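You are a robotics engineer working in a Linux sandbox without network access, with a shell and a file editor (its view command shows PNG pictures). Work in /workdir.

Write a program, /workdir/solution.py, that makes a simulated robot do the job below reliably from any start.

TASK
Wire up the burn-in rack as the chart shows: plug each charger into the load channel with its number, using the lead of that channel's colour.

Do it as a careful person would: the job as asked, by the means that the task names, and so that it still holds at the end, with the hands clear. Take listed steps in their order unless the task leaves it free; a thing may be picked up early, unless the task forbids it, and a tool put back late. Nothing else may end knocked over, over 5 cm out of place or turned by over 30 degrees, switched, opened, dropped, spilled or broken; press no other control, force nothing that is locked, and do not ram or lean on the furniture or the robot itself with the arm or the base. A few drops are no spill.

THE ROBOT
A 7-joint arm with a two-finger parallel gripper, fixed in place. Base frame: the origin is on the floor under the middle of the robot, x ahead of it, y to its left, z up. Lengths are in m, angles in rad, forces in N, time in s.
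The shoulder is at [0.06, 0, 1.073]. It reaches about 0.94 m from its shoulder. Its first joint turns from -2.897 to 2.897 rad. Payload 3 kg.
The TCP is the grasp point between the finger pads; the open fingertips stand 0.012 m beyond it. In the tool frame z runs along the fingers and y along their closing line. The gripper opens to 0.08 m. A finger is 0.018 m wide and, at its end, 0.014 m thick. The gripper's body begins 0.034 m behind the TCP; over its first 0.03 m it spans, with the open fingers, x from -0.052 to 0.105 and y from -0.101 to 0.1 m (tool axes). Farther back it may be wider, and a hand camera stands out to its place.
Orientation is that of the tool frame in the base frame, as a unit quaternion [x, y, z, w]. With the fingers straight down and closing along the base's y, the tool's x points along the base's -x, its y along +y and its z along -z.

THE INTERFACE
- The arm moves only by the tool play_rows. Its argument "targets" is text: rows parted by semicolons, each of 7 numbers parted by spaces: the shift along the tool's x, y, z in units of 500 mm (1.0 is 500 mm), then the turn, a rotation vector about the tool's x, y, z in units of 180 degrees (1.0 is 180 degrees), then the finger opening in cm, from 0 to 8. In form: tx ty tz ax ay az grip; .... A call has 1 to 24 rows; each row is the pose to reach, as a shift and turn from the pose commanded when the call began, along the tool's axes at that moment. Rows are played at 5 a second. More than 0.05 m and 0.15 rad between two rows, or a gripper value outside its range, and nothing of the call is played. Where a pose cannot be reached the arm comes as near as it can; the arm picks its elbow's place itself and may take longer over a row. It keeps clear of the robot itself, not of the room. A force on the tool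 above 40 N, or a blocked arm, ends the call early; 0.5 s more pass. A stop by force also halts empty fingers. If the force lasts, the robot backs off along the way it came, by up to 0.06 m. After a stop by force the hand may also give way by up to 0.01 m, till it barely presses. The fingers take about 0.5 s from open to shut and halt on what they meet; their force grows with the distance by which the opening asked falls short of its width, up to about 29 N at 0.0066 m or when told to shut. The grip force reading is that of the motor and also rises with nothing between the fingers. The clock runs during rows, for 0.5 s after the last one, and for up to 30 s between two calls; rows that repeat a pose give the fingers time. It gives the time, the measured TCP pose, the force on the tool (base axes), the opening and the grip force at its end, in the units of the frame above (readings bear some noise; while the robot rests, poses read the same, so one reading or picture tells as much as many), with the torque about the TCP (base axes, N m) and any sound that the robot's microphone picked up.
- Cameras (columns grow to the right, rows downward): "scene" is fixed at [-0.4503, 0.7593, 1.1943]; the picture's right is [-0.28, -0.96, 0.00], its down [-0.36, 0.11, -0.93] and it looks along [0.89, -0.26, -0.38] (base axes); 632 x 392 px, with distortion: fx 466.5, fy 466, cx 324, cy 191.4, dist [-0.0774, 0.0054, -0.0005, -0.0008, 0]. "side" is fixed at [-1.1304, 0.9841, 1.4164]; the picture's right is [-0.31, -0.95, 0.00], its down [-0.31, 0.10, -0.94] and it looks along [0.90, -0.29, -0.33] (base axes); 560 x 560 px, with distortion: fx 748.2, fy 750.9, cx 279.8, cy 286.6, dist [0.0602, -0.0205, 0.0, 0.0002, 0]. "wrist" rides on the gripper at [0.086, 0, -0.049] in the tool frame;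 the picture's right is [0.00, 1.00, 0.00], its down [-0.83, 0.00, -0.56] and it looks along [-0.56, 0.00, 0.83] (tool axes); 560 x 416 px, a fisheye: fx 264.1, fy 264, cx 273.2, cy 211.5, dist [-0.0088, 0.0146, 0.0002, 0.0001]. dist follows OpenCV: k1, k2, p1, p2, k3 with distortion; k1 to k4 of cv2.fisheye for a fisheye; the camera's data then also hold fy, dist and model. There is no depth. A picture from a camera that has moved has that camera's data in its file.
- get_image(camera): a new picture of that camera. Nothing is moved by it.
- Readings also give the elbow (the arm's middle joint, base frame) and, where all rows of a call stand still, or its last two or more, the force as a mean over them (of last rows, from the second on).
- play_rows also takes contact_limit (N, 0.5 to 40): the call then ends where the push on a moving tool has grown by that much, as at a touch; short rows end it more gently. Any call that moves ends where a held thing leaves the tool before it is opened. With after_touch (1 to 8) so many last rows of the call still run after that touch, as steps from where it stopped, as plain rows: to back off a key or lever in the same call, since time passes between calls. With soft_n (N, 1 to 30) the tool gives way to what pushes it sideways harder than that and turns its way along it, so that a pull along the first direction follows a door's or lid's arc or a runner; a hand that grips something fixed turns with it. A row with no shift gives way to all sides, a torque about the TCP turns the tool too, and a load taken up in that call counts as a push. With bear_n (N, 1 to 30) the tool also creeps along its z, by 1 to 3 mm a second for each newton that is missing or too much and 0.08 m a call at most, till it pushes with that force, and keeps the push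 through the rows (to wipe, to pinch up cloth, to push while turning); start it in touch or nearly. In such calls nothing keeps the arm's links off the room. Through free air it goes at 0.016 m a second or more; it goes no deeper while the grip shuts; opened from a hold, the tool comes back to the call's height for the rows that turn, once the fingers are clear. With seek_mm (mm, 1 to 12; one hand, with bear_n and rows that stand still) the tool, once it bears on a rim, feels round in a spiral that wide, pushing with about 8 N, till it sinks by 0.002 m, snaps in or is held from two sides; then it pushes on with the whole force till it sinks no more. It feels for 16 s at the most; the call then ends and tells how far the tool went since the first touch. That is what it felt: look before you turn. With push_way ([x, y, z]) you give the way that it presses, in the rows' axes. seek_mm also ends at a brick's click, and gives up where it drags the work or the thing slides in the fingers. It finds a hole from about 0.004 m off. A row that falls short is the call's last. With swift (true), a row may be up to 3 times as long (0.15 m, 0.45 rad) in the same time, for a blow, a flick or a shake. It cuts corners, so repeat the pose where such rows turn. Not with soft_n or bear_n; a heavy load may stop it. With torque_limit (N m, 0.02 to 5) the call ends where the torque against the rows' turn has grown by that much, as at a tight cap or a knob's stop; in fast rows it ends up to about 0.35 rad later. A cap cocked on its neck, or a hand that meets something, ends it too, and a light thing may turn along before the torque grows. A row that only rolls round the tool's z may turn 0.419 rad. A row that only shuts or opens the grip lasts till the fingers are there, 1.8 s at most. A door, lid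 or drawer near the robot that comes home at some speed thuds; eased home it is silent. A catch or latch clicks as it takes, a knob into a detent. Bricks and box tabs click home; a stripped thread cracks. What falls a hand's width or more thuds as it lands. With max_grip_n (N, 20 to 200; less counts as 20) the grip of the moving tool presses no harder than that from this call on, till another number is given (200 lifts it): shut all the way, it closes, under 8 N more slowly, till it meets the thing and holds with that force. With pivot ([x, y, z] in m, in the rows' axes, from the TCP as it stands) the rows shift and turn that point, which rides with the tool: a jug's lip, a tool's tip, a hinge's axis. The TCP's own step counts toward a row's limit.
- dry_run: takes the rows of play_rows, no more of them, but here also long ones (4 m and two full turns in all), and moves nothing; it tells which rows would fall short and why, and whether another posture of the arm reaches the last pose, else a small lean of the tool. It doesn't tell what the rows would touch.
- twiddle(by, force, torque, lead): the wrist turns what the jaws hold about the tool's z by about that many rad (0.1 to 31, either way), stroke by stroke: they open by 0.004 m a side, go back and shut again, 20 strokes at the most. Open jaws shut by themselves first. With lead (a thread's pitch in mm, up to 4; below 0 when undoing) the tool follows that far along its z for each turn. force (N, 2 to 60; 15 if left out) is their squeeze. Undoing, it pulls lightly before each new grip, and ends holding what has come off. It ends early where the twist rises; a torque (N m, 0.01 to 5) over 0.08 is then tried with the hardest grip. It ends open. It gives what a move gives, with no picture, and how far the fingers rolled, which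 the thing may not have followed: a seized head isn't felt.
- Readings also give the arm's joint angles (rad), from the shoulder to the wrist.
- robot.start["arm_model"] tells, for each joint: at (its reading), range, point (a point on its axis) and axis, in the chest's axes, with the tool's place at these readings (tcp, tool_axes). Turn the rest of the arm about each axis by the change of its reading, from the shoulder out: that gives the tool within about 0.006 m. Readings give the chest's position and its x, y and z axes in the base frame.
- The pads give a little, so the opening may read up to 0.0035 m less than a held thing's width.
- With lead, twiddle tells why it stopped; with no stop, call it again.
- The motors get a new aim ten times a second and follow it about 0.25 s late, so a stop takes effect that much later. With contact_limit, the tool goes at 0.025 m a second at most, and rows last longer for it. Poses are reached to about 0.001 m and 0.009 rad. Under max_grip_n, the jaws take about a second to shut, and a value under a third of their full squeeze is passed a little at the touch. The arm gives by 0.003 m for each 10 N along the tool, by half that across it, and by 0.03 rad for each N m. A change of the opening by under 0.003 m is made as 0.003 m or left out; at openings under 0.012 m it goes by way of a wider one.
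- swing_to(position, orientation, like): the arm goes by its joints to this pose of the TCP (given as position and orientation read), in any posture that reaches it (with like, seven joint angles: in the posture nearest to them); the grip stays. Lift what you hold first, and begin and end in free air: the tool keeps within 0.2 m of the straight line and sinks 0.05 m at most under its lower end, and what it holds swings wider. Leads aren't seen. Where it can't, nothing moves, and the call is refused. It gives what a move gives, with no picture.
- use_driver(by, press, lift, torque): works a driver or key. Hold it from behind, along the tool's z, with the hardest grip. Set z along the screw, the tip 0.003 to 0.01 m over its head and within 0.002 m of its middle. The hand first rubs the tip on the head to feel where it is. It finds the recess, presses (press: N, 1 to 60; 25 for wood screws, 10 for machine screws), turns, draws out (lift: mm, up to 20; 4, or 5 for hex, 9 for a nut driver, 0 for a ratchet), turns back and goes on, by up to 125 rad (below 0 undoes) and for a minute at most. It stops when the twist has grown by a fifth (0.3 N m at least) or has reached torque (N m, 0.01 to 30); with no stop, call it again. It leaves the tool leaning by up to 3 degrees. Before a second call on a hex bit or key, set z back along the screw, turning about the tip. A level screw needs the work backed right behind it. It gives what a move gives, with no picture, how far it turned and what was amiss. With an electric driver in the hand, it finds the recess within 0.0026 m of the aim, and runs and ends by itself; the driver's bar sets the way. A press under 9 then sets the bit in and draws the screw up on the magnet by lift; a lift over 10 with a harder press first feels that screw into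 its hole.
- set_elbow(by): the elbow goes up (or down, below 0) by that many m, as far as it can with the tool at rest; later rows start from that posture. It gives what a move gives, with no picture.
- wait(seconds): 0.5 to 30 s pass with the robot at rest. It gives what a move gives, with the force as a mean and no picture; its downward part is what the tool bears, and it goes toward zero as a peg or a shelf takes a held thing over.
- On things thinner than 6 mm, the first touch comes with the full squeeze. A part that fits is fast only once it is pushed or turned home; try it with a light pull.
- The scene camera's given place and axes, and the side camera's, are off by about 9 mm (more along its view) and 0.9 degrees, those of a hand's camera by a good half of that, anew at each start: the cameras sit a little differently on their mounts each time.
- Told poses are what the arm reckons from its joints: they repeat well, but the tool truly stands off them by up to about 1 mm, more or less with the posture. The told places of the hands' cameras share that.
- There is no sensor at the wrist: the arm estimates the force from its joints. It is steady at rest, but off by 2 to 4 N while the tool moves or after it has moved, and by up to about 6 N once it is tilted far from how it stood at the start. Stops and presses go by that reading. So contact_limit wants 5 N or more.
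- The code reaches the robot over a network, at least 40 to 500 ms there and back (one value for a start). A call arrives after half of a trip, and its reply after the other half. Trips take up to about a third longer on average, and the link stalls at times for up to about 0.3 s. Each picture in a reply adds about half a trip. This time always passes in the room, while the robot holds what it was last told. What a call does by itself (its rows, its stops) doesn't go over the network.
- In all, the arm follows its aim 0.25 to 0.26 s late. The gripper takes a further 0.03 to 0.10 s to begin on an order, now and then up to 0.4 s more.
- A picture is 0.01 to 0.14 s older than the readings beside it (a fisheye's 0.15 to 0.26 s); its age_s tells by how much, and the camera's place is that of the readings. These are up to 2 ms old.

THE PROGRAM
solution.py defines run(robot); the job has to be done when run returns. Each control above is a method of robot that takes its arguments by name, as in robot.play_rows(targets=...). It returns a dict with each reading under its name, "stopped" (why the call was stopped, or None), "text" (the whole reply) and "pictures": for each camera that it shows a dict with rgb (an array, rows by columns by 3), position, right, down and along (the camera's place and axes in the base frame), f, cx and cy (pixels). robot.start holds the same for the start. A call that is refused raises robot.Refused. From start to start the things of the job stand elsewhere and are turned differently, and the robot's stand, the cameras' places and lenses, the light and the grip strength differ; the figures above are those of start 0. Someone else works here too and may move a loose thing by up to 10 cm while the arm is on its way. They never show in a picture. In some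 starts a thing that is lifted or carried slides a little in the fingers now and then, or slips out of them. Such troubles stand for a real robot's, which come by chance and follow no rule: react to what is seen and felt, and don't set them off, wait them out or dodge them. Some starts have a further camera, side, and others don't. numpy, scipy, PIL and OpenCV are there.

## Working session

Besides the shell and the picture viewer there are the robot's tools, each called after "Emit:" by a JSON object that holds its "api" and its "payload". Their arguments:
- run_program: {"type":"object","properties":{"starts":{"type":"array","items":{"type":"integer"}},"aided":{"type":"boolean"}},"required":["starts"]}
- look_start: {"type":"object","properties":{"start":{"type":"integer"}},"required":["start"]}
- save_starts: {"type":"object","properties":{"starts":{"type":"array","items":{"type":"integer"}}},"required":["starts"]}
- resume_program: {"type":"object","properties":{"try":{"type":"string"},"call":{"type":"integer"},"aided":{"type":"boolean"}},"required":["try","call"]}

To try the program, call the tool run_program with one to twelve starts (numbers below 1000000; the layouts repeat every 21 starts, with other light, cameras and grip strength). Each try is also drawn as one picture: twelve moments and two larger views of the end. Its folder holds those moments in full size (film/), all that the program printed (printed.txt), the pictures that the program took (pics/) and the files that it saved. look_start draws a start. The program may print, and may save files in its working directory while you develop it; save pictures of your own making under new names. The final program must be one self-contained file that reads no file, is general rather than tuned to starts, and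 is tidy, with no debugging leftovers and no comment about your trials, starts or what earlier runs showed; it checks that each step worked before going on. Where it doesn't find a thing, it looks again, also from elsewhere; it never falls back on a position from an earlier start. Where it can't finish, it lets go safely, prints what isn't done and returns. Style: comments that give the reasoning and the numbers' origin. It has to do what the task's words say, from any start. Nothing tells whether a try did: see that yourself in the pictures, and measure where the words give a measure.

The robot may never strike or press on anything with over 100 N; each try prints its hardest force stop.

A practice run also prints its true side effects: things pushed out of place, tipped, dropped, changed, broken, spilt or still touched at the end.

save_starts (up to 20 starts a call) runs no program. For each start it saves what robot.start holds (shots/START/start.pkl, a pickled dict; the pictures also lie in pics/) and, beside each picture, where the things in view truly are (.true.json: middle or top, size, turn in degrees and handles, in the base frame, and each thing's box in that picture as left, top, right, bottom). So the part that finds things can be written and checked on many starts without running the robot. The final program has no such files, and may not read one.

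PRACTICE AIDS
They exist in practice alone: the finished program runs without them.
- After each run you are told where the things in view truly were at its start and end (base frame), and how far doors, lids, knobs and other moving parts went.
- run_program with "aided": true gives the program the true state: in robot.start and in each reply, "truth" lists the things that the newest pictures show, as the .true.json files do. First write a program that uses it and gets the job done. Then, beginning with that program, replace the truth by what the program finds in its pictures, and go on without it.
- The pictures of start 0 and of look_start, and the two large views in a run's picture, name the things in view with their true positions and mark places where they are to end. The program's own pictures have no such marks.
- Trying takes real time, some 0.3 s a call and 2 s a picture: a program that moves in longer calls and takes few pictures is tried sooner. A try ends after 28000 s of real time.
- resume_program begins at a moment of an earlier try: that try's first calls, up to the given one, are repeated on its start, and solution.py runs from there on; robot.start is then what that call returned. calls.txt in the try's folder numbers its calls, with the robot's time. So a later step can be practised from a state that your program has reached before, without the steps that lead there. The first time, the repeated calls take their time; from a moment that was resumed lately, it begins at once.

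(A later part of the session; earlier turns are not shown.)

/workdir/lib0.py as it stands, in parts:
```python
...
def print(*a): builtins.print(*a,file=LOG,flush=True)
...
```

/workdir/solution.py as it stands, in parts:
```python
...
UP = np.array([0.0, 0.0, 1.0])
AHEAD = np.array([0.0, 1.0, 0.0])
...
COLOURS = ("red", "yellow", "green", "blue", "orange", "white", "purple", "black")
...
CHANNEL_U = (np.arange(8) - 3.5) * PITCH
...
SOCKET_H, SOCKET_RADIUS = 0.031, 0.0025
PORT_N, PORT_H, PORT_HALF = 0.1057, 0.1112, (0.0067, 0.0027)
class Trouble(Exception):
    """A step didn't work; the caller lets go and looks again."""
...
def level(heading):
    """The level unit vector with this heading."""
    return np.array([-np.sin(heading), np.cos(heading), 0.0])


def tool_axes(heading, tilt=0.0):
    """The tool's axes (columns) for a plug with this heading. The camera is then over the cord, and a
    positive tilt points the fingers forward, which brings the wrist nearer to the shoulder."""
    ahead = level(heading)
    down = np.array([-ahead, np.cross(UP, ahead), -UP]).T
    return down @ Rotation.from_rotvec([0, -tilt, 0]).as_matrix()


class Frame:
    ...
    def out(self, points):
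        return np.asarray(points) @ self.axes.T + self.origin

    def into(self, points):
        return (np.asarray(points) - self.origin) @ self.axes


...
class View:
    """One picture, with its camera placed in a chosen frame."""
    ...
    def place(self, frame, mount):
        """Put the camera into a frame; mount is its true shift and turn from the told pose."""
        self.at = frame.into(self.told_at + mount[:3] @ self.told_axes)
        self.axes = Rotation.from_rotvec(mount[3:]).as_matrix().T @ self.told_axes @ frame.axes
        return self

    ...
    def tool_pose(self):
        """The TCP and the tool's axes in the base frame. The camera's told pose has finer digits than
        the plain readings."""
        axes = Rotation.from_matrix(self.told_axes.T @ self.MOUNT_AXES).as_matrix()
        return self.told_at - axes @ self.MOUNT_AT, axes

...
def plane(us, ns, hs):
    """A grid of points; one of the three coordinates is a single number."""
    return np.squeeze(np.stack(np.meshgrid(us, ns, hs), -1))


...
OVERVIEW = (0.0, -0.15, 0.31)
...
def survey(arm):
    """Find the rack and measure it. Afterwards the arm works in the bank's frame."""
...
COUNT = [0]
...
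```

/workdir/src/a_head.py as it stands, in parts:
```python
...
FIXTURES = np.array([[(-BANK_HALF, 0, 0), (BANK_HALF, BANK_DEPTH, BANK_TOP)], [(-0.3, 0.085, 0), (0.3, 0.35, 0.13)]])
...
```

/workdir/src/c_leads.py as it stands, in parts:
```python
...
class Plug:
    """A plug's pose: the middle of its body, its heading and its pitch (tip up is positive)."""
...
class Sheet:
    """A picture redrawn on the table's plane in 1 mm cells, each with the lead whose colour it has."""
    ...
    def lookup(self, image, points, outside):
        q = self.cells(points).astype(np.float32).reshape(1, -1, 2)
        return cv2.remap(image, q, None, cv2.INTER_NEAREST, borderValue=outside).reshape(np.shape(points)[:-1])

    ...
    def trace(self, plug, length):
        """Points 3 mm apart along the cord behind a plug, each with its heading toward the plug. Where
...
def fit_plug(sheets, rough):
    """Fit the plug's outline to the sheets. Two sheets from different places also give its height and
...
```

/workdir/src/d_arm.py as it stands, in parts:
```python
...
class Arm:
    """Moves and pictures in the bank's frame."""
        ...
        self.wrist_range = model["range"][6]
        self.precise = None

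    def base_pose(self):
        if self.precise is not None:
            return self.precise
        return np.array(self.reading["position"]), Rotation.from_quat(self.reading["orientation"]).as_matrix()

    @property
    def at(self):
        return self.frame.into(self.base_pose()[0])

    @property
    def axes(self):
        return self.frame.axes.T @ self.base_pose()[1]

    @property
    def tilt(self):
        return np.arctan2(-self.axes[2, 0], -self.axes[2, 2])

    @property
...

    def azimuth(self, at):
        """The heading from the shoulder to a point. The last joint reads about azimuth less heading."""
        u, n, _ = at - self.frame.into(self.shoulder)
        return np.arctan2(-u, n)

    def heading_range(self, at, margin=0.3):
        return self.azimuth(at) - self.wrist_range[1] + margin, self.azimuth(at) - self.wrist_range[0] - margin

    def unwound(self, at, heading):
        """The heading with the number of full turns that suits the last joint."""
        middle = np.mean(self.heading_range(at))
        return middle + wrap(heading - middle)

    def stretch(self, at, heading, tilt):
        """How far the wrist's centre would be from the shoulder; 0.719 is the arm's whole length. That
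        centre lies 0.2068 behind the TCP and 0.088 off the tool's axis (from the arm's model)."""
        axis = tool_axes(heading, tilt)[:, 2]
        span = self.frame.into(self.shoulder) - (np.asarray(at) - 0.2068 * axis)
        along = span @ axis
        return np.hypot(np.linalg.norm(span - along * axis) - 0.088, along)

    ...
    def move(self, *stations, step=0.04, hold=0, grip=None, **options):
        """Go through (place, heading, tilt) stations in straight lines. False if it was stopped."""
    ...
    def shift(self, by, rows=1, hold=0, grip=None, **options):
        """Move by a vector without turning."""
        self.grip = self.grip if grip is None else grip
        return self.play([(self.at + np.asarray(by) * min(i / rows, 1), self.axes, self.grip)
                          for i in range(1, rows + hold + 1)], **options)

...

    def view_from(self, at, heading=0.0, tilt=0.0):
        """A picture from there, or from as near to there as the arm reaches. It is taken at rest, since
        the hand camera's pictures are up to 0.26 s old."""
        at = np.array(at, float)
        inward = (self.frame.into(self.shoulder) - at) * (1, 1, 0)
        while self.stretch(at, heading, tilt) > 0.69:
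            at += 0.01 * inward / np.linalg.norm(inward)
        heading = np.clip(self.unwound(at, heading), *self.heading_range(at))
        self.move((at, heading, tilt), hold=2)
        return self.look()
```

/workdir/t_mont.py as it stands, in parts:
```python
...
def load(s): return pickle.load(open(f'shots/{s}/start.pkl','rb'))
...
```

View /workdir/v/a11.png

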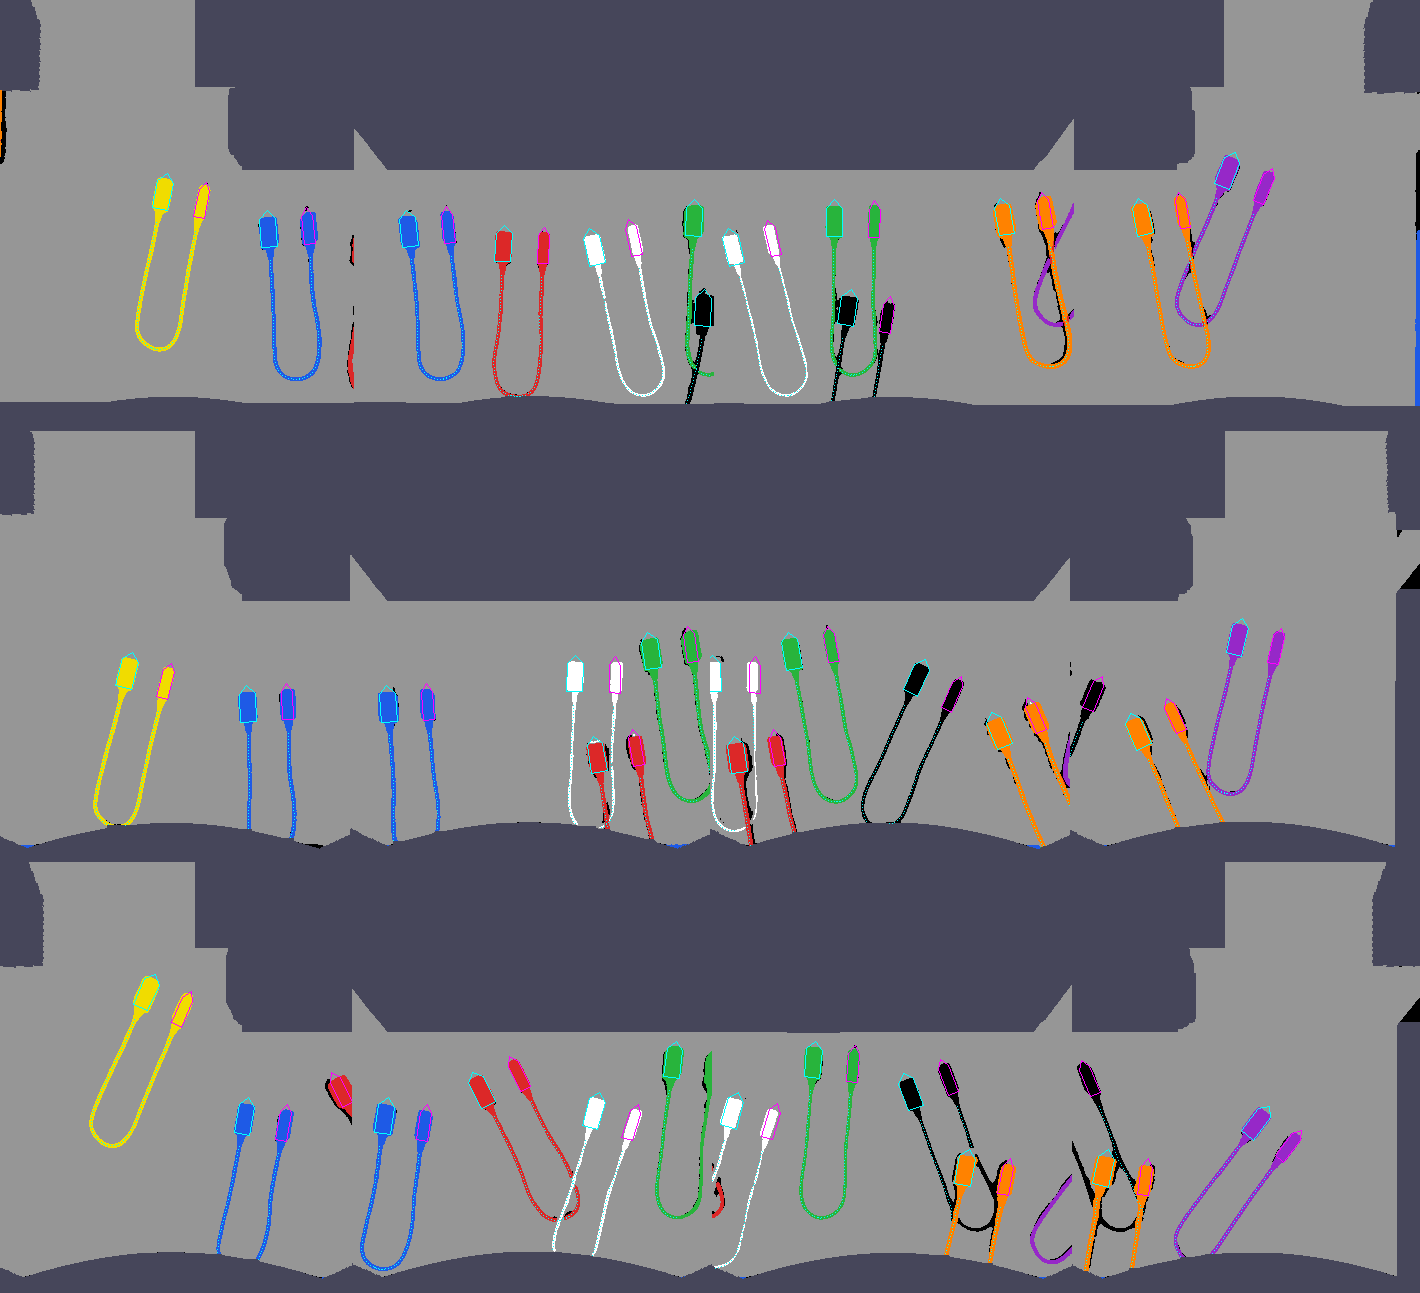

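```bash
cd /workdir && python3 - <<'E'
s=open('src/d_arm.py').read()
s=s.replace('''    def azimuth(self, at):''','''    @property
    def force(self):
        return np.array(self.reading.get("mean force") or self.reading["wrist_force"]) @ self.frame.axes

    def azimuth(self, at):''')
a=s.index('    def view_from(')
s=s[:a]+'''    def within_reach(self, at, heading, tilt):
        """The station, brought toward the shoulder and into the last joint's range as far as need be."""
        at = np.array(at, float)
        inward = (self.frame.into(self.shoulder) - at) * (1, 1, 0)
        while self.stretch(at, heading, tilt) > 0.69:
            at += 0.01 * inward / np.linalg.norm(inward)
        return at, np.clip(self.unwound(at, heading), *self.heading_range(at)), tilt

    def view_from(self, at, heading=0.0, tilt=0.0):
        """A picture from there, or from as near to there as the arm reaches. It is taken at rest, since
        the hand camera's pictures are up to 0.26 s old."""
        self.move(self.within_reach(at, heading, tilt), hold=2)
        return self.look()


'''
open('src/d_arm.py','w').write(s)
E
cat > src/f_grip.py <<'E'
# ---------------------------------------------------------------- choosing a grip

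FINGER_HALF, FINGER_THICK, FINGER_TIP = 0.009, 0.014, 0.012
CORD_THICK = 0.0036
# Of the arm's 0.719 m, so that the elbow isn't quite straight.
FULL_STRETCH = 0.708
# The last joint is planned to stay this far from its ends.
WRIST_MARGIN = 0.12
# The upright of the rack with the chart on it.
UPRIGHT = np.array([(-0.3, 0.15, 0), (0.3, 0.35, 0.36)])


def hand_outline(opening):
    """Points on the underside of the hand, in the tool frame: the robot's data, narrowed by touching."""
    palm = [(x, y, z) for x, z in ((-0.018, -0.035), (0.018, -0.035), (-0.03, -0.05), (0.03, -0.05))
            for y in np.linspace(-0.101, 0.101, 21)]
    bulge = [(-0.052, y, -0.04) for y in np.linspace(-0.04, 0.04, 5)]
    camera = [(x, y, z) for x, z in ((0.075, -0.045), (0.095, -0.048), (0.105, -0.058)) for y in (-0.025, 0, 0.025)]
    fingers = [(x, side * (opening / 2 + y), z) for x in (-0.01, 0.01) for side in (-1, 1)
               for y, z in ((0, FINGER_TIP), (FINGER_THICK, FINGER_TIP), (0.017, -0.01), (0.034, -0.03))]
    return np.array(palm + bulge + camera + fingers)


def under_fingers(at, heading, inner, outer):
    """A point for each square millimetre under both fingers, from inner to outer off the middle."""
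    side = np.arange(inner, outer, 0.001)
    along, across = np.meshgrid(np.linspace(-0.01, 0.01, 21), np.r_[side, -side])
    return at + along[..., None] * level(heading) + across[..., None] * level(heading + np.pi / 2)


class Grip:
    """Where the hand shuts: over a point of the table, with the fingertips at the height floor."""

    def __init__(self, over, heading, tilt, opening, floor, cost):
        tips = FINGER_TIP * np.cos(tilt) + FINGER_HALF * abs(np.sin(tilt))
        self.at = over * (1, 1, 0) - level(heading) * FINGER_TIP * np.sin(tilt) + UP * (floor + tips)
        self.heading, self.tilt, self.opening, self.floor, self.cost = heading, tilt, opening, floor, cost

    def station(self, rise=0.0):
        return self.at + UP * rise, self.heading, self.tilt


def plug_grips(sheet, plug):
    """Grips on a plug's body for which the fingers find room."""
    clutter, width = sheet.clutter(plug), WIDTH[plug.kind]
    for slide, yaw, gap in itertools.product((0, -0.003, 0.003, -0.006), (0, -0.18, 0.18, -0.36, 0.36), (0.006, 0.0025)):
        # Jaws that are set askew turn the plug into line as they shut.
        over, heading = plug.at + slide * level(plug.heading), plug.heading + yaw
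        opening = width / np.cos(yaw) + 2 * FINGER_HALF * abs(np.tan(yaw)) + 2 * gap
        below = sheet.lookup(clutter, under_fingers(over, heading, width / 2, opening / 2 + FINGER_THICK + 0.001), 0)
        if (below == LUMP).sum() > 8:
            continue
        cords = (below == CORD).sum() > 8
        floor = max(CORD_THICK + 0.0002 if cords else 0.001, plug.at[2] - HEIGHT[plug.kind] / 2)
        cost = abs(slide) * 100 + abs(yaw) * 3 + 0.5 * (gap < 0.004) + 0.5 * cords
        for tilt in np.arange(0, 0.51, 0.1):
            yield Grip(over, heading, tilt, opening, floor, cost)


def cord_grips(sheet, plug):
    """Grips on the cord behind a plug, where nothing else lies under the fingers."""
    clutter, opening = sheet.clutter(), 0.012
    for i, (over, heading) in list(enumerate(sheet.trace(plug, 0.11)))[4::2]:
        below = sheet.lookup(clutter, under_fingers(over, heading, 0.0045, opening / 2 + FINGER_THICK + 0.001), 0)
        between = sheet.lookup(sheet.owners, under_fingers(over, heading, 0, 0.002), BARE)
        if (below > 0).sum() < 12 and (between == plug.channel).mean() > 0.5:
            for tilt in np.arange(0, 0.51, 0.1):
                yield Grip(over, heading, tilt, opening, 0.0004, 0.05 * i)


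E
cat > src/g_job.py <<'E'
# ---------------------------------------------------------------- the job

# At TRAVEL_H the fingertips pass over the wired cords; at HANG_H a whole lead hangs clear of the table.
TRAVEL_H, HOVER_H, HANG_H = 0.14, 0.085, 0.33
# A plug's middle is this far before the face when its tip is 4 mm off, and when it is home.
POISED, HOME = 0.028, 0.016
# What the opening reads on either plug: the pads give 0.9 mm.
HELD_WIDTH = (0.0151, 0.0101)
# The push builds up by this much per metre of commanded travel across the tool (measured on a plug).
STIFFNESS = 2900.0


def in_loop(at, channel):
    """Whether a plug there would be hemmed in by this channel's cord, which ends as a loop 0.045 to
    either side of its socket and 0.085 out from the bank; the rest is room for the fingers."""
    return -0.075 < at[0] - CHANNEL_U[channel] < 0.06 and at[1] > -0.105


def nearest(sheets, at):
    return min(sheets, key=lambda sheet: abs(sheet.eye[0] - at[0]))


class Job:
    def __init__(self, arm, rack):
        self.arm, self.rack = arm, rack
        self.seated = np.zeros((8, 2), bool)
        self.failures = np.zeros(8, int)
        self.sheets = []
        # The held plug: its middle in the tool frame, and the hand's tilt that makes it level.
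        self.offset, self.level_tilt = np.zeros(3), 0.0

    # -------- places

    def mouth(self, channel, kind):
        """The middle of the port or socket, and the heading into it."""
        if kind == FLAT:
            return self.rack.chargers.out((CHANNEL_U[channel], 0, PORT_H)), self.rack.chargers.yaw - np.pi / 2
        return np.array([CHANNEL_U[channel], 0, SOCKET_H]), 0.0

    def hand_fits(self, grip):
        """Whether the hand keeps 4 mm off the rack and the seated barrel plugs. All of these stand on
        the table, so the way straight down is then clear as well."""
        points = grip.at + hand_outline(grip.opening) @ tool_axes(grip.heading, grip.tilt).T
        barrels = [((u - 0.006, -0.045, 0), (u + 0.006, 0, 0.037)) for u in CHANNEL_U[self.seated[:, BARREL]]]
        boxes = np.array([*FIXTURES, UPRIGHT, *barrels])[:, :, None]
        return np.maximum(boxes[:, 0] - points, points - boxes[:, 1]).max(-1).min() > 0.004

    def best_grip(self, grips, plug, to_insert):
        """The cheapest grip that the arm can take, and, to_insert, can also bring to the plug's port."""
        arm, options = self.arm, []
        mouth, way = self.mouth(plug.channel, plug.kind)
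        for grip in grips:
            tilt = grip.tilt - plug.pitch
            if to_insert and arm.stretch(mouth - level(way) * HOME + UP * 0.01, way, tilt) > FULL_STRETCH:
                continue
            grip.heading = arm.unwound(grip.at, grip.heading)
            low, high = arm.heading_range(grip.at, WRIST_MARGIN)
            if low < grip.heading < high and arm.stretch(*grip.station()) < FULL_STRETCH:
                # A little tilt keeps the palm off the rack; none gives the most grip on a plug.
                grip.cost += 2 * abs(tilt - (0.1 if plug.kind == FLAT else 0.0))
                options.append(grip)
        return next((grip for grip in sorted(options, key=lambda grip: grip.cost) if self.hand_fits(grip)), None)

    def free_spot(self, plug):
        """A place near the plug where it can lie, pointing at the rack, with room for the fingers."""
        maps = {sheet: sheet.clutter() for sheet in self.sheets}

        def cost(spot):
            sheet = nearest(self.sheets, spot)
            around = under_fingers(spot, 0.0, 0, 0.028) + np.array([-0.014, 0.0, 0.014])[:, None, None, None] * AHEAD
            below = sheet.lookup(maps[sheet], around, 0)
            own = sheet.lookup(sheet.owners, around, BARE) == plug.channel
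            return (np.linalg.norm(spot - plug.at) * 10 + (below == LUMP).mean() * 30
                    + ((below == CORD) & ~own).mean() * 8)

        spots = plane(plug.at[0] + np.arange(-0.12, 0.121, 0.01), np.arange(-0.17, -0.055, 0.01), 0.005).reshape(-1, 3)
        return min((spot for spot in spots if np.linalg.norm(spot - plug.at) > 0.04 and abs(spot[0]) < 0.42),
                   key=lambda spot: cost(spot) + 5 * any(in_loop(spot + 0.02 * AHEAD, k) for k in range(8))
                   + 100 * max(self.arm.stretch(spot + UP * 0.01, 0.0, 0.3) - 0.69, 0))

    # -------- looking

    def travel(self, at, heading=0.0, tilt=0.0):
        """Go up, across and down, so as not to sweep through cords."""
        arm = self.arm
        height = max(TRAVEL_H, min(arm.at[2], at[2]))
        stations = [(arm.at * (1, 1, 0) + UP * height, arm.heading, arm.tilt)] if arm.at[2] < height - 0.01 else []
        stations += [(at * (1, 1, 0) + UP * height, heading, tilt)] if at[2] < height else []
        if not arm.move(*stations, (at, heading, tilt), hold=2):
            raise Trouble("the hand was stopped on its way")

    def sheet_from(self, station, middle, reach):
        self.travel(*station)
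        return Sheet(self.arm.look(), middle, reach)

    def scan(self):
        """Look over the whole table. Gives the loose plugs, each from the view most nearly above it."""
        places = np.array([-0.33, -0.11, 0.11, 0.33]) * (1 if self.arm.at[0] < 0 else -1)
        # After failures the places differ, so that a misleading view isn't repeated.
        places = places + 0.03 * np.sin(2 * self.failures.sum())
        self.arm.grip, self.sheets, found = 0.03, [], {}
        for u in places:
            sheet = self.sheet_from(self.arm.within_reach((u, -0.12, 0.17), 0.0, 0.0), np.array([u, 0]), (0.18, 0.3))
            self.sheets.append(sheet)
            for channel in np.flatnonzero(~self.seated.all(1)):
                for kind, plug in sheet.plugs(channel, self.loose(channel)).items():
                    found.setdefault((channel, kind), []).append((plug.misfit + abs(plug.at[0] - sheet.eye[0]), plug))
        return {key: min(seen, key=lambda entry: entry[0])[1] for key, seen in found.items()}

    def loose(self, channel):
        return tuple(kind for kind in (FLAT, BARREL) if not self.seated[channel, kind])

    def look_for(self, channel, kind, near):
        """A view from beside the place; with the one from above it also shows the plug's height."""
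        for side in (1, -1):
            u = near[0] - side * np.copysign(0.07, near[0]) * (-1) ** self.failures[channel]
            station = self.arm.within_reach((u, min(near[1] + 0.06, -0.06), 0.15), 0.0, 0.0)
            sheet = self.sheet_from(station, near, 0.15)
            plug = sheet.plugs(channel, self.loose(channel)).get(kind)
            if plug:
                return sheet, plug
        raise Trouble("the plug isn't in sight")

    def look_down(self, grip, plug):
        """A view from over the grip, and the plug as it lies now."""
        self.arm.grip = 0.03
        sheet = self.sheet_from(grip.station(HOVER_H - grip.at[2]), plug.at, 0.13)
        return sheet, sheet.plugs(plug.channel, self.loose(plug.channel)).get(plug.kind)

    # -------- handling

    def carry(self, *stations, **options):
        if not self.arm.move(*stations, **options):
            raise Trouble("the move was stopped: " + str(self.arm.reading["stopped"]))

    def lower(self, station):
        """Go down to a station, the last 14 mm (more than a plug is high) gently. Gives the miss."""
        arm, (at, heading, tilt) = self.arm, station
        self.carry((at + UP * 0.014, heading, tilt), step=0.03, hold=1)
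        free = arm.force[2]
        arm.move(station, step=0.002, hold=1, contact_limit=12)
        miss = np.linalg.norm(arm.at - at)
        if arm.force[2] - free > 5:  # the arm gives 0.3 mm per newton along the tool
            arm.shift(UP * (arm.force[2] - free - 2) * 0.0003)
        return miss

    def shut_on(self, grip, width):
        arm = self.arm
        arm.grip = grip.opening
        if self.lower(grip.station()) > 0.0035:
            raise Trouble("the fingers didn't get down")
        arm.shift(np.zeros(3), hold=2, grip=0.0)
        if abs(arm.width - width) > 0.0013:
            raise Trouble("the fingers shut to %.4f m" % arm.width)

    def release(self, rise=0.06):
        arm = self.arm
        arm.shift(np.zeros(3), hold=2, grip=min(arm.width + 0.011, 0.03))
        arm.shift(UP * rise, rows=3)

    def take(self, channel, kind, near, to_insert=True):
        """Grip a loose plug. One that can't be gripped as it lies is brought to a better place first."""
        for _ in range(5):
            beside, plug = self.look_for(channel, kind, near)
            grip = self.best_grip(plug_grips(beside, plug), plug, to_insert)
            if grip:
                above, now = self.look_down(grip, plug)
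                if not now or np.linalg.norm(now.at - plug.at) > 0.008:
                    near = (now or plug).at
                    continue
                plug = fit_plug([beside, above], now)
                grip = self.best_grip(plug_grips(above, plug), plug, to_insert)
            if grip:
                self.shut_on(grip, HELD_WIDTH[kind])
                self.offset = (plug.at - self.arm.at) @ self.arm.axes * (1, 0, 1)
                self.level_tilt = self.arm.tilt - plug.pitch
                return plug
            near = self.drag(beside, plug)
        raise Trouble("the plug can't be gripped")

    def drag(self, sheet, plug):
        """Pinch the cord behind a plug and draw the plug to a free spot. Gives that spot."""
        arm = self.arm
        grip = self.best_grip(cord_grips(sheet, plug), plug, False)
        if grip:
            sheet, now = self.look_down(grip, plug)
            grip = now and self.best_grip(cord_grips(sheet, now), now, False)
        if not grip:
            raise Trouble("neither the plug nor its cord can be gripped")
        self.shut_on(grip, CORD_THICK - 0.0009)
        if plug.kind == FLAT:
            spot, heading = self.free_spot(plug), 0.0
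            goal = spot - AHEAD * np.linalg.norm((plug.at - grip.at)[:2])
            goal[1], goal[2] = max(goal[1], -0.22), grip.at[2]
        else:
            heading, goal = grip.heading, grip.at + (np.copysign(0.04, -plug.at[0]), 0.03, 0)
            spot = plug.at + goal - grip.at
        self.carry(grip.station(0.015), (goal + UP * 0.015, heading, grip.tilt), step=0.012)
        self.lower((goal + UP * CORD_THICK, heading, grip.tilt))
        self.release()
        return spot

    def put_down(self, spot, heading):
        """Lay the held plug level on the table, or on a cord that may be there."""
        arm, tilt = self.arm, self.level_tilt
        at = spot * (1, 1, 0) + UP * 0.008 - tool_axes(heading, tilt) @ self.offset
        height = UP * max(arm.at[2], 0.04)
        self.carry((arm.at * (1, 1, 0) + height, arm.heading, arm.tilt), (at * (1, 1, 0) + height, heading, tilt),
                   step=0.015)
        self.lower((at, heading, tilt))
        self.release()

    def push_home(self, channel, kind):
        """Bring the held plug before its port and push it in. True if it snapped home."""
        arm, (mouth, heading) = self.arm, self.mouth(channel, kind)
        way, tilt = level(heading), self.level_tilt
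        poised = (mouth - way * POISED - tool_axes(heading, tilt) @ self.offset, heading, tilt)
        self.carry((poised[0] - way * 0.012, heading, tilt), poised, step=0.02, hold=2)
        self.carry(poised, hold=2)
        free, arm.heard = arm.force @ way, ""

        def depth():
            return (arm.at - poised[0]) @ way - (POISED - HOME)

        def ease():
            arm.shift(-way * max(free - arm.force @ way - 4, 0) / STIFFNESS, hold=1)

        # It takes about 14 N; the rows go 7 mm beyond home, for the arm gives way by that much.
        arm.shift(way * (POISED - HOME + 0.007), rows=22, hold=2, contact_limit=24)
        for radius in (4, 8):
            if "snap" in arm.heard:
                break
            ease()
            arm.shift(-way * 0.002, hold=1)
            arm.shift(np.zeros(3), hold=5, bear_n=22, seek_mm=radius, push_way=list(way @ arm.axes))
        ease()
        return "snap" in arm.heard

    def plug_flat(self, channel, near):
        """The lead is lifted till it hangs free, and set down along its channel: the barrel plug lands
        near the table's edge, pointing away from the bank, with the cord over the bank behind it."""
        arm, plug = self.arm, self.take(channel, FLAT, near)
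        (u, face, _), tilt = self.mouth(channel, FLAT)[0], self.level_tilt
        self.carry((arm.at + UP * 0.03, arm.heading, arm.tilt),
                   arm.within_reach((plug.at[0], -0.13, HANG_H), 0.0, tilt), step=0.025)
        self.carry(((CHANNEL_U[channel], -0.15, HANG_H), 0.0, tilt), step=0.025, hold=3)
        self.carry(((CHANNEL_U[channel], -0.13, 0.26), 0.0, tilt), ((u, face - 0.065, 0.13), 0.0, tilt), step=0.02)
        if not self.push_home(channel, FLAT):
            self.carry((arm.at - AHEAD * 0.05, 0.0, tilt), ((u, -0.06, TRAVEL_H), 0.0, tilt), step=0.015)
            self.put_down(self.free_spot(Plug(channel, FLAT, (u, -0.05, 0), 0.0)), 0.0)
            raise Trouble("the flat plug didn't go in")
        self.seated[channel, FLAT] = True
        self.release()

    def plug_barrel(self, channel, near):
        """The plug is turned round well above the table, so that the cord falls into a loop."""
        arm, plug = self.arm, self.take(channel, BARREL, near)
        u, tilt, heading = CHANNEL_U[channel], self.level_tilt, arm.heading
        self.carry((arm.at + UP * 0.02, heading, arm.tilt), ((u, -0.12, 0.11), heading, tilt), step=0.025)
        self.carry(((u, -0.06, 0.11), 0.0, tilt))
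        if not self.push_home(channel, BARREL):
            self.carry((arm.at - AHEAD * 0.03, 0.0, tilt), ((u, -0.06, 0.11), 0.0, tilt), step=0.015)
            self.put_down(plug.at + AHEAD * 0.02, heading)
            raise Trouble("the barrel plug didn't go in")
        self.seated[channel, BARREL] = True
        self.release()

    # -------- the order of work

    def awkwardness(self, plug, plugs):
        """What speaks against taking this flat plug now: cords across its lead, or no room to grip it."""
        sheet, crossed = nearest(self.sheets, plug.at), set()
        for end in (plugs.get((plug.channel, kind)) for kind in (FLAT, BARREL)):
            trail = sheet.trace(end, 0.135) if end else []
            owners = [int(sheet.lookup(sheet.owners, at, BARE)) for at, _ in trail]
            crossed |= {owner for owner in owners if owner < BARE and owner != plug.channel}
        gripped = self.best_grip(plug_grips(sheet, plug), plug, True)
        return 4 * len(crossed) + (gripped.cost if gripped else 6) + 5 * self.failures[plug.channel]

    def next_step(self):
        """Wire the channel that is easiest now, or clear a flat plug out of its way."""
        plugs = self.scan()
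        for channel, kind in plugs:
            if kind == BARREL and self.seated[channel, FLAT]:
                return channel, lambda: self.plug_barrel(channel, plugs[channel, BARREL].at)
        flats = {channel: plug for (channel, kind), plug in plugs.items() if kind == FLAT}
        if not flats:
            raise Trouble("no loose plug is in sight")
        costs = {channel: self.awkwardness(plug, plugs) for channel, plug in flats.items()}
        in_way = {channel: [other for other in flats if other != channel and self.failures[other] < 3
                            and in_loop(flats[other].at, channel)] for channel in flats}
        channel = min(flats, key=lambda k: costs[k] + sum(5 + costs[other] for other in in_way[k]))
        if in_way[channel]:
            other = min(in_way[channel], key=costs.get)
            return other, lambda: self.move_aside(flats[other])
        return channel, lambda: self.wire(channel, flats[channel].at)

    def move_aside(self, plug):
        plug = self.take(plug.channel, FLAT, plug.at, to_insert=False)
        self.put_down(self.free_spot(plug), 0.0)

    def wire(self, channel, near):
        self.plug_flat(channel, near)
        if not self.seated[channel, BARREL]:
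            self.plug_barrel(channel, np.array([CHANNEL_U[channel] + 0.02, -0.19, 0]))

    def let_go(self):
        if self.arm.grip == 0:
            self.release()

    def work(self):
        while not self.seated.all() and self.failures.sum() < 6:
            channel = slice(None)
            try:
                channel, step = self.next_step()
                step()
            except Trouble as trouble:
                print("trouble with", channel, trouble)
                self.failures[channel] += 1
                self.let_go()
        self.travel(np.array(OVERVIEW))


def run(robot):
    arm = Arm(robot)
    job = Job(arm, survey(arm))
    job.work()
    for channel, kind in np.argwhere(~job.seated):
        print("Not done: the %s lead's %s plug" % (COLOURS[channel], KINDS[kind]))
E
cat > src/z_dev.py <<'E'


import pickle, builtins, time
LOG = open('log.txt', 'w')
def fmt(x):
    if isinstance(x, np.ndarray): return np.round(x, 4).tolist()
    if isinstance(x, (float, np.floating)): return round(float(x), 4)
    if isinstance(x, np.integer): return int(x)
    if isinstance(x, Plug): return 'P(%s %s %s h%.2f p%.2f m%.2f)' % (COLOURS[x.channel], KINDS[x.kind], fmt(x.at), x.heading, x.pitch, x.misfit)
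    if isinstance(x, Grip): return 'G(%s h%.2f t%.2f o%.4f f%.4f c%.2f)' % (fmt(x.at), x.heading, x.tilt, x.opening, x.floor, x.cost)
    if isinstance(x, Sheet): return 'S'
    if isinstance(x, (tuple, list)): return [fmt(y) for y in x]
    if isinstance(x, dict): return {str(fmt(k)): fmt(v) for k, v in x.items()}
    if hasattr(x, '__next__') or callable(x): return '-'
    return x
DEPTH = [0]; ARM = [None]; COUNT = [0]; TRUTH = [None]; CALLS = [0]
def log(*a):
    builtins.print('  ' * DEPTH[0], *[fmt(x) for x in a], file=LOG, flush=True)
def look(self):
    r = self.robot.get_image(camera="wrist"); CALLS[0] += 1
    view = View(r["pictures"]["wrist"], self.width, self.mount).place(self.frame, self.mount)
    self.precise = view.tool_pose(); ARM[0] = self
    pic = dict(view.picture); pic['rgb'] = None
    pic['rgb'] = cv2.imencode('.png', view.rgb)[1]
    pickle.dump(dict(picture=pic, width=self.width, frame=(*self.frame.origin, self.frame.yaw), mount=self.mount, truth=r.get('truth'), at=self.at, time=self.reading['time']), open('w%03d.pkl' % COUNT[0], 'wb'))
    view.index = COUNT[0]; TRUTH[0] = r.get('truth'); log('look w%03d' % COUNT[0], self.at, 't', self.reading['time'])
    COUNT[0] += 1
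    return view
Arm.look = look
SKIP = ('time','position','orientation','wrist_force','mean force','ft_torque','grip_width','finger_force','joint angles','elbow','chest position','chest axes',"joints allow a turn about the tool's z of")
_play = Arm.play
def play(self, poses, **o):
    r = _play(self, poses, **o); CALLS[0] += 1
    ex = [l[:170] for l in self.reading['text'].split('\n') if l.split(':')[0] not in SKIP]
    log('#%d' % CALLS[0], 't%.0f' % self.reading['time'], len(poses), 'at', (self.at * 1000).round(1), 'miss %.1f' % (1000 * np.linalg.norm(self.at - poses[-1][0])), 'h%.2f t%.2f q7 %.2f' % (self.heading, self.tilt, self.reading['joint angles'][6]), 'F', self.force.round(1), 'w', self.width, {k: v for k, v in o.items() if k != 'push_way'} or '', *ex)
    return r
Arm.play = play
def traced(cls, name, result=True):
    f = getattr(cls, name)
    def g(self, *a, **k):
        log('>', name, *[x for x in a if not isinstance(x, dict)], k or ''); DEPTH[0] += 1
        try: r = f(self, *a, **k)
        except Trouble as t: DEPTH[0] -= 1; log('! TROUBLE', name, t); raise
        DEPTH[0] -= 1
        if r is not None and result: log('<', name, r)
        if name == 'take' and TRUTH[0]:
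            for t in TRUTH[0]:
                if t['name'] == '%s %s plug' % (COLOURS[r.channel], KINDS[r.kind]):
                    log('  TRUE err', ((r.at - self.arm.frame.into(t['centre'])) @ r.axes.T * 1000).round(1), 'pitch', r.pitch, np.radians(90 - t['tilt']), 'offset', self.offset)
        return r
    setattr(cls, name, g)
for n in 'best_grip free_spot scan look_for look_down shut_on take drag put_down push_home plug_flat plug_barrel awkwardness move_aside let_go check relay unplug'.split():
    if hasattr(Job, n): traced(Job, n)
_run = run
def run(robot):
    t = time.time()
    try: _run(robot)
    finally: builtins.print('sim %.0f real %.0f cpu %.0f' % (ARM[0].reading['time'], time.time() - t, time.process_time()))
E
cat > build.sh <<'E'
#!/bin/sh
cd /workdir; if [ "$1" = final ]; then cat src/[a-w]_*.py > solution.py; else cat src/[a-w]_*.py src/z_dev.py $1 > solution.py; fi; python3 -m py_compile solution.py && wc -l solution.py
E
chmod +x build.sh; ./build.sh; python3 -c "
import pickle
d=pickle.load(open('/workdir/runs/009_start0/red_mid.pkl','rb')); print({k:(v if k not in('pictures','truth','text') else '..') for k,v in d.items()})"
```

```text
1179 solution.py
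{'stopped': None, 'text': '..', 'taken': '', 'truth': '..', 'pictures': '..'}
```

Emit:
{"api": "run_program", "payload": {"starts": [0,2,5,14], "aided": true}}

```text
start 0: the program ran to its end; ended at 468 s after 197 calls; force stops 0; side effects: none; picture: runs/016_start0/film.png
truly, at the start (base frame, m): red lead middle [0.182, 0.518, 0.742]; red flat plug middle [0.25, 0.582, 0.745], turned -59.0 degrees; red barrel plug middle [0.271, 0.548, 0.745], turned -59.0 degrees; yellow lead middle [0.147, 0.742, 0.742]; yellow flat plug middle [0.154, 0.835, 0.745], turned -17.0 degrees; yellow barrel plug middle [0.192, 0.824, 0.745], turned -17.0 degrees; green lead middle [0.352, 0.425, 0.742]; green flat plug middle [0.401, 0.505, 0.745], turned -44.0 degrees; green barrel plug middle [0.43, 0.477, 0.745], turned -44.0 degrees; blue lead middle [0.124, 0.698, 0.744]; blue flat plug middle [0.214, 0.735, 0.745], turned -77.0 degrees; blue barrel plug middle [0.207, 0.71, 0.745], turned -62.0 degrees; orange lead middle [0.516, 0.226, 0.742]; orange flat plug middle [0.511, 0.32, 0.745], turned -10.0 degrees; orange barrel plug middle [0.551, 0.313, 0.745], turned -10.0 degrees; white lead middle [0.297, 0.492, 0.742]
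truly, at the end (base frame, m): red lead middle [0.182, 0.518, 0.742]; red flat plug middle [0.25, 0.582, 0.745], turned -59.0 degrees; red barrel plug middle [0.271, 0.548, 0.745], turned -59.0 degrees; yellow lead middle [0.147, 0.742, 0.742]; yellow flat plug middle [0.154, 0.835, 0.745], turned -17.0 degrees; yellow barrel plug middle [0.192, 0.824, 0.745], turned -17.0 degrees; green lead middle [0.354, 0.425, 0.742]; green flat plug middle [0.401, 0.505, 0.745], turned -45.0 degrees; green barrel plug middle [0.431, 0.479, 0.745], turned -42.0 degrees; blue lead middle [0.124, 0.698, 0.744]; blue flat plug middle [0.214, 0.735, 0.745], turned -77.0 degrees; blue barrel plug middle [0.207, 0.71, 0.745], turned -62.0 degrees; orange lead middle [0.516, 0.226, 0.742]; orange flat plug middle [0.511, 0.32, 0.745], turned -10.0 degrees; orange barrel plug middle [0.551, 0.313, 0.745], turned -10.0 degrees; white lead middle [0.453, 0.475, 0.785]
trouble with 5 the barrel plug didn't go in
trouble with 5 the fingers shut to 0.0140 m
trouble with 5 the fingers shut to 0.0140 m
trouble with 5 the fingers shut to 0.0140 m
trouble with 5 the fingers shut to 0.0140 m
trouble with 5 the fingers shut to 0.0144 m
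Not done: the red lead's flat plug
Not done: the red lead's barrel plug
Not done: the yellow lead's flat plug
Not done: the yellow lead's barrel plug
Not done: the green lead's flat plug
Not done: the green lead's barrel plug
Not done: the blue lead's flat plug
Not done: the blue lead's barrel plug
Not done: the orange lead's flat plug
Not done: the orange lead's barrel plug
Not done: the white lead's barrel plug
Not done: the black lead's flat plug
Not done: the black lead's barrel plug
sim 467 real 475 cpu 47

start 2: the program ran to its end; ended at 687 s after 333 calls; force stops 0; side effects: none; picture: runs/016_start2/film.png
truly, at the start (base frame, m): red lead middle [0.051, 0.589, 0.742]; red flat plug middle [0.106, 0.664, 0.745], turned -49.0 degrees; red barrel plug middle [0.133, 0.634, 0.745], turned -49.0 degrees; yellow lead middle [-0.1, 0.681, 0.742]; yellow flat plug middle [-0.043, 0.756, 0.745], turned -50.0 degrees; yellow barrel plug middle [-0.017, 0.725, 0.745], turned -50.0 degrees; green lead middle [0.142, 0.431, 0.742]; green flat plug middle [0.2, 0.503, 0.745], turned -49.0 degrees; green barrel plug middle [0.226, 0.476, 0.745], turned -53.0 degrees; blue lead middle [-0.032, 0.637, 0.742]; blue flat plug middle [0.025, 0.71, 0.745], turned -50.0 degrees; blue barrel plug middle [0.051, 0.68, 0.745], turned -50.0 degrees; orange lead middle [0.261, 0.294, 0.742]; orange flat plug middle [0.325, 0.363, 0.745], turned -56.0 degrees; orange barrel plug middle [0.347, 0.33, 0.745], turned -56.0 degrees; white lead middle [0.08, 0.474, 0.742]
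truly, at the end (base frame, m): red lead middle [0.075, 0.735, 0.788]; red flat plug middle [0.149, 0.796, 0.852], turned -45.0 degrees; red barrel plug middle [0.082, 0.728, 0.772], turned -45.0 degrees; yellow lead middle [0.123, 0.689, 0.788]; yellow flat plug middle [0.193, 0.752, 0.853], turned -45.0 degrees; yellow barrel plug middle [0.127, 0.686, 0.772], turned -45.0 degrees; green lead middle [0.139, 0.617, 0.787]; green flat plug middle [0.237, 0.709, 0.852], turned -45.0 degrees; green barrel plug middle [0.062, 0.493, 0.748], turned 145.0 degrees; blue lead middle [0.207, 0.606, 0.789]; blue flat plug middle [0.281, 0.665, 0.853], turned -45.0 degrees; blue barrel plug middle [0.215, 0.598, 0.772], turned -45.0 degrees; orange lead middle [0.263, 0.554, 0.783]; orange flat plug middle [0.325, 0.62, 0.853], turned -44.0 degrees; orange barrel plug middle [0.259, 0.555, 0.772], turned -38.0 degrees; white lead middle [0.08, 0.473, 0.742]
trouble with 2 the fingers shut to 0.0141 m
trouble with 2 the fingers shut to 0.0141 m
trouble with 2 the fingers shut to 0.0141 m
trouble with 2 the fingers shut to 0.0141 m
trouble with 2 the fingers shut to 0.0137 m
trouble with 2 the fingers shut to 0.0137 m
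Not done: the green lead's barrel plug
Not done: the white lead's flat plug
Not done: the white lead's barrel plug
Not done: the purple lead's flat plug
Not done: the purple lead's barrel plug
Not done: the black lead's flat plug
Not done: the black lead's barrel plug
sim 686 real 686 cpu 50

start 5: the program ran to its end; ended at 718 s after 376 calls; force stops 0; side effects: none; picture: runs/016_start5/film.png
truly, at the start (base frame, m): red lead middle [0.133, 0.554, 0.742]; red flat plug middle [0.208, 0.61, 0.745], turned -65.0 degrees; red barrel plug middle [0.225, 0.574, 0.745], turned -64.0 degrees; yellow lead middle [0.03, 0.725, 0.742]; yellow flat plug middle [0.084, 0.802, 0.745], turned -48.0 degrees; yellow barrel plug middle [0.111, 0.772, 0.745], turned -48.0 degrees; green lead middle [0.255, 0.41, 0.744]; green flat plug middle [0.321, 0.478, 0.745], turned -55.0 degrees; green barrel plug middle [0.341, 0.444, 0.745], turned -57.0 degrees; blue lead middle [0.086, 0.544, 0.744]; blue flat plug middle [0.108, 0.634, 0.745], turned -25.0 degrees; blue barrel plug middle [0.145, 0.617, 0.746], turned -26.0 degrees; orange lead middle [0.379, 0.241, 0.742]; orange flat plug middle [0.435, 0.316, 0.745], turned -48.0 degrees; orange barrel plug middle [0.461, 0.285, 0.745], turned -50.0 degrees; white lead middle [0.217, 0.442, 0.742]
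truly, at the end (base frame, m): red lead middle [0.181, 0.701, 0.787]; red flat plug middle [0.256, 0.761, 0.852], turned -45.0 degrees; red barrel plug middle [0.19, 0.695, 0.772], turned -45.0 degrees; yellow lead middle [0.227, 0.657, 0.79]; yellow flat plug middle [0.299, 0.717, 0.854], turned -45.0 degrees; yellow barrel plug middle [0.234, 0.651, 0.772], turned -45.0 degrees; green lead middle [0.268, 0.614, 0.789]; green flat plug middle [0.344, 0.673, 0.852], turned -45.0 degrees; green barrel plug middle [0.277, 0.607, 0.773], turned -45.0 degrees; blue lead middle [0.313, 0.575, 0.791]; blue flat plug middle [0.387, 0.627, 0.853], turned -42.0 degrees; blue barrel plug middle [0.321, 0.563, 0.772], turned -45.0 degrees; orange lead middle [0.359, 0.52, 0.786]; orange flat plug middle [0.431, 0.586, 0.852], turned -45.0 degrees; orange barrel plug middle [0.365, 0.519, 0.772], turned -45.0 degrees; white lead middle [0.4, 0.48, 0.787]
sim 718 real 891 cpu 49

start 14: the program ran to its end; ended at 528 s after 243 calls; force stops 0; side effects: none; picture: runs/016_start14/film.png
truly, at the start (base frame, m): red lead middle [0.097, 0.378, 0.742]; red flat plug middle [0.133, 0.464, 0.745], turned -36.0 degrees; red barrel plug middle [0.167, 0.441, 0.745], turned -35.0 degrees; yellow lead middle [-0.109, 0.693, 0.742]; yellow flat plug middle [-0.041, 0.757, 0.745], turned -60.0 degrees; yellow barrel plug middle [-0.02, 0.722, 0.745], turned -60.0 degrees; green lead middle [0.209, 0.413, 0.742]; green flat plug middle [0.245, 0.499, 0.745], turned -35.0 degrees; green barrel plug middle [0.278, 0.476, 0.745], turned -35.0 degrees; blue lead middle [-0.025, 0.567, 0.742]; blue flat plug middle [0.021, 0.648, 0.745], turned -42.0 degrees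; blue barrel plug middle [0.051, 0.621, 0.745], turned -42.0 degrees; orange lead middle [0.321, 0.204, 0.742]; orange flat plug middle [0.336, 0.296, 0.745], turned -22.0 degrees; orange barrel plug middle [0.374, 0.281, 0.745], turned -22.0 degrees; white lead middle [0.122, 0.459, 0.742]
truly, at the end (base frame, m): red lead middle [0.097, 0.378, 0.742]; red flat plug middle [0.133, 0.464, 0.745], turned -36.0 degrees; red barrel plug middle [0.167, 0.441, 0.745], turned -35.0 degrees; yellow lead middle [-0.109, 0.693, 0.742]; yellow flat plug middle [-0.041, 0.757, 0.745], turned -60.0 degrees; yellow barrel plug middle [-0.02, 0.722, 0.745], turned -60.0 degrees; green lead middle [0.209, 0.413, 0.742]; green flat plug middle [0.245, 0.499, 0.745], turned -35.0 degrees; green barrel plug middle [0.278, 0.476, 0.745], turned -35.0 degrees; blue lead middle [-0.025, 0.567, 0.742]; blue flat plug middle [0.021, 0.648, 0.745], turned -42.0 degrees; blue barrel plug middle [0.051, 0.621, 0.745], turned -42.0 degrees; orange lead middle [0.321, 0.204, 0.742]; orange flat plug middle [0.336, 0.296, 0.745], turned -22.0 degrees; orange barrel plug middle [0.374, 0.281, 0.745], turned -22.0 degrees; white lead middle [0.122, 0.459, 0.742]
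trouble with 6 the barrel plug didn't go in
trouble with 6 the fingers shut to 0.0131 m
trouble with 6 the fingers shut to 0.0133 m
trouble with 6 the fingers shut to 0.0131 m
trouble with 6 the barrel plug didn't go in
trouble with 6 the barrel plug didn't go in
Not done: the red lead's flat plug
Not done: the red lead's barrel plug
Not done: the yellow lead's flat plug
Not done: the yellow lead's barrel plug
Not done: the green lead's flat plug
Not done: the green lead's barrel plug
Not done: the blue lead's flat plug
Not done: the blue lead's barrel plug
Not done: the orange lead's flat plug
Not done: the orange lead's barrel plug
Not done: the white lead's flat plug
Not done: the white lead's barrel plug
Not done: the purple lead's barrel plug
sim 528 real 633 cpu 48
```

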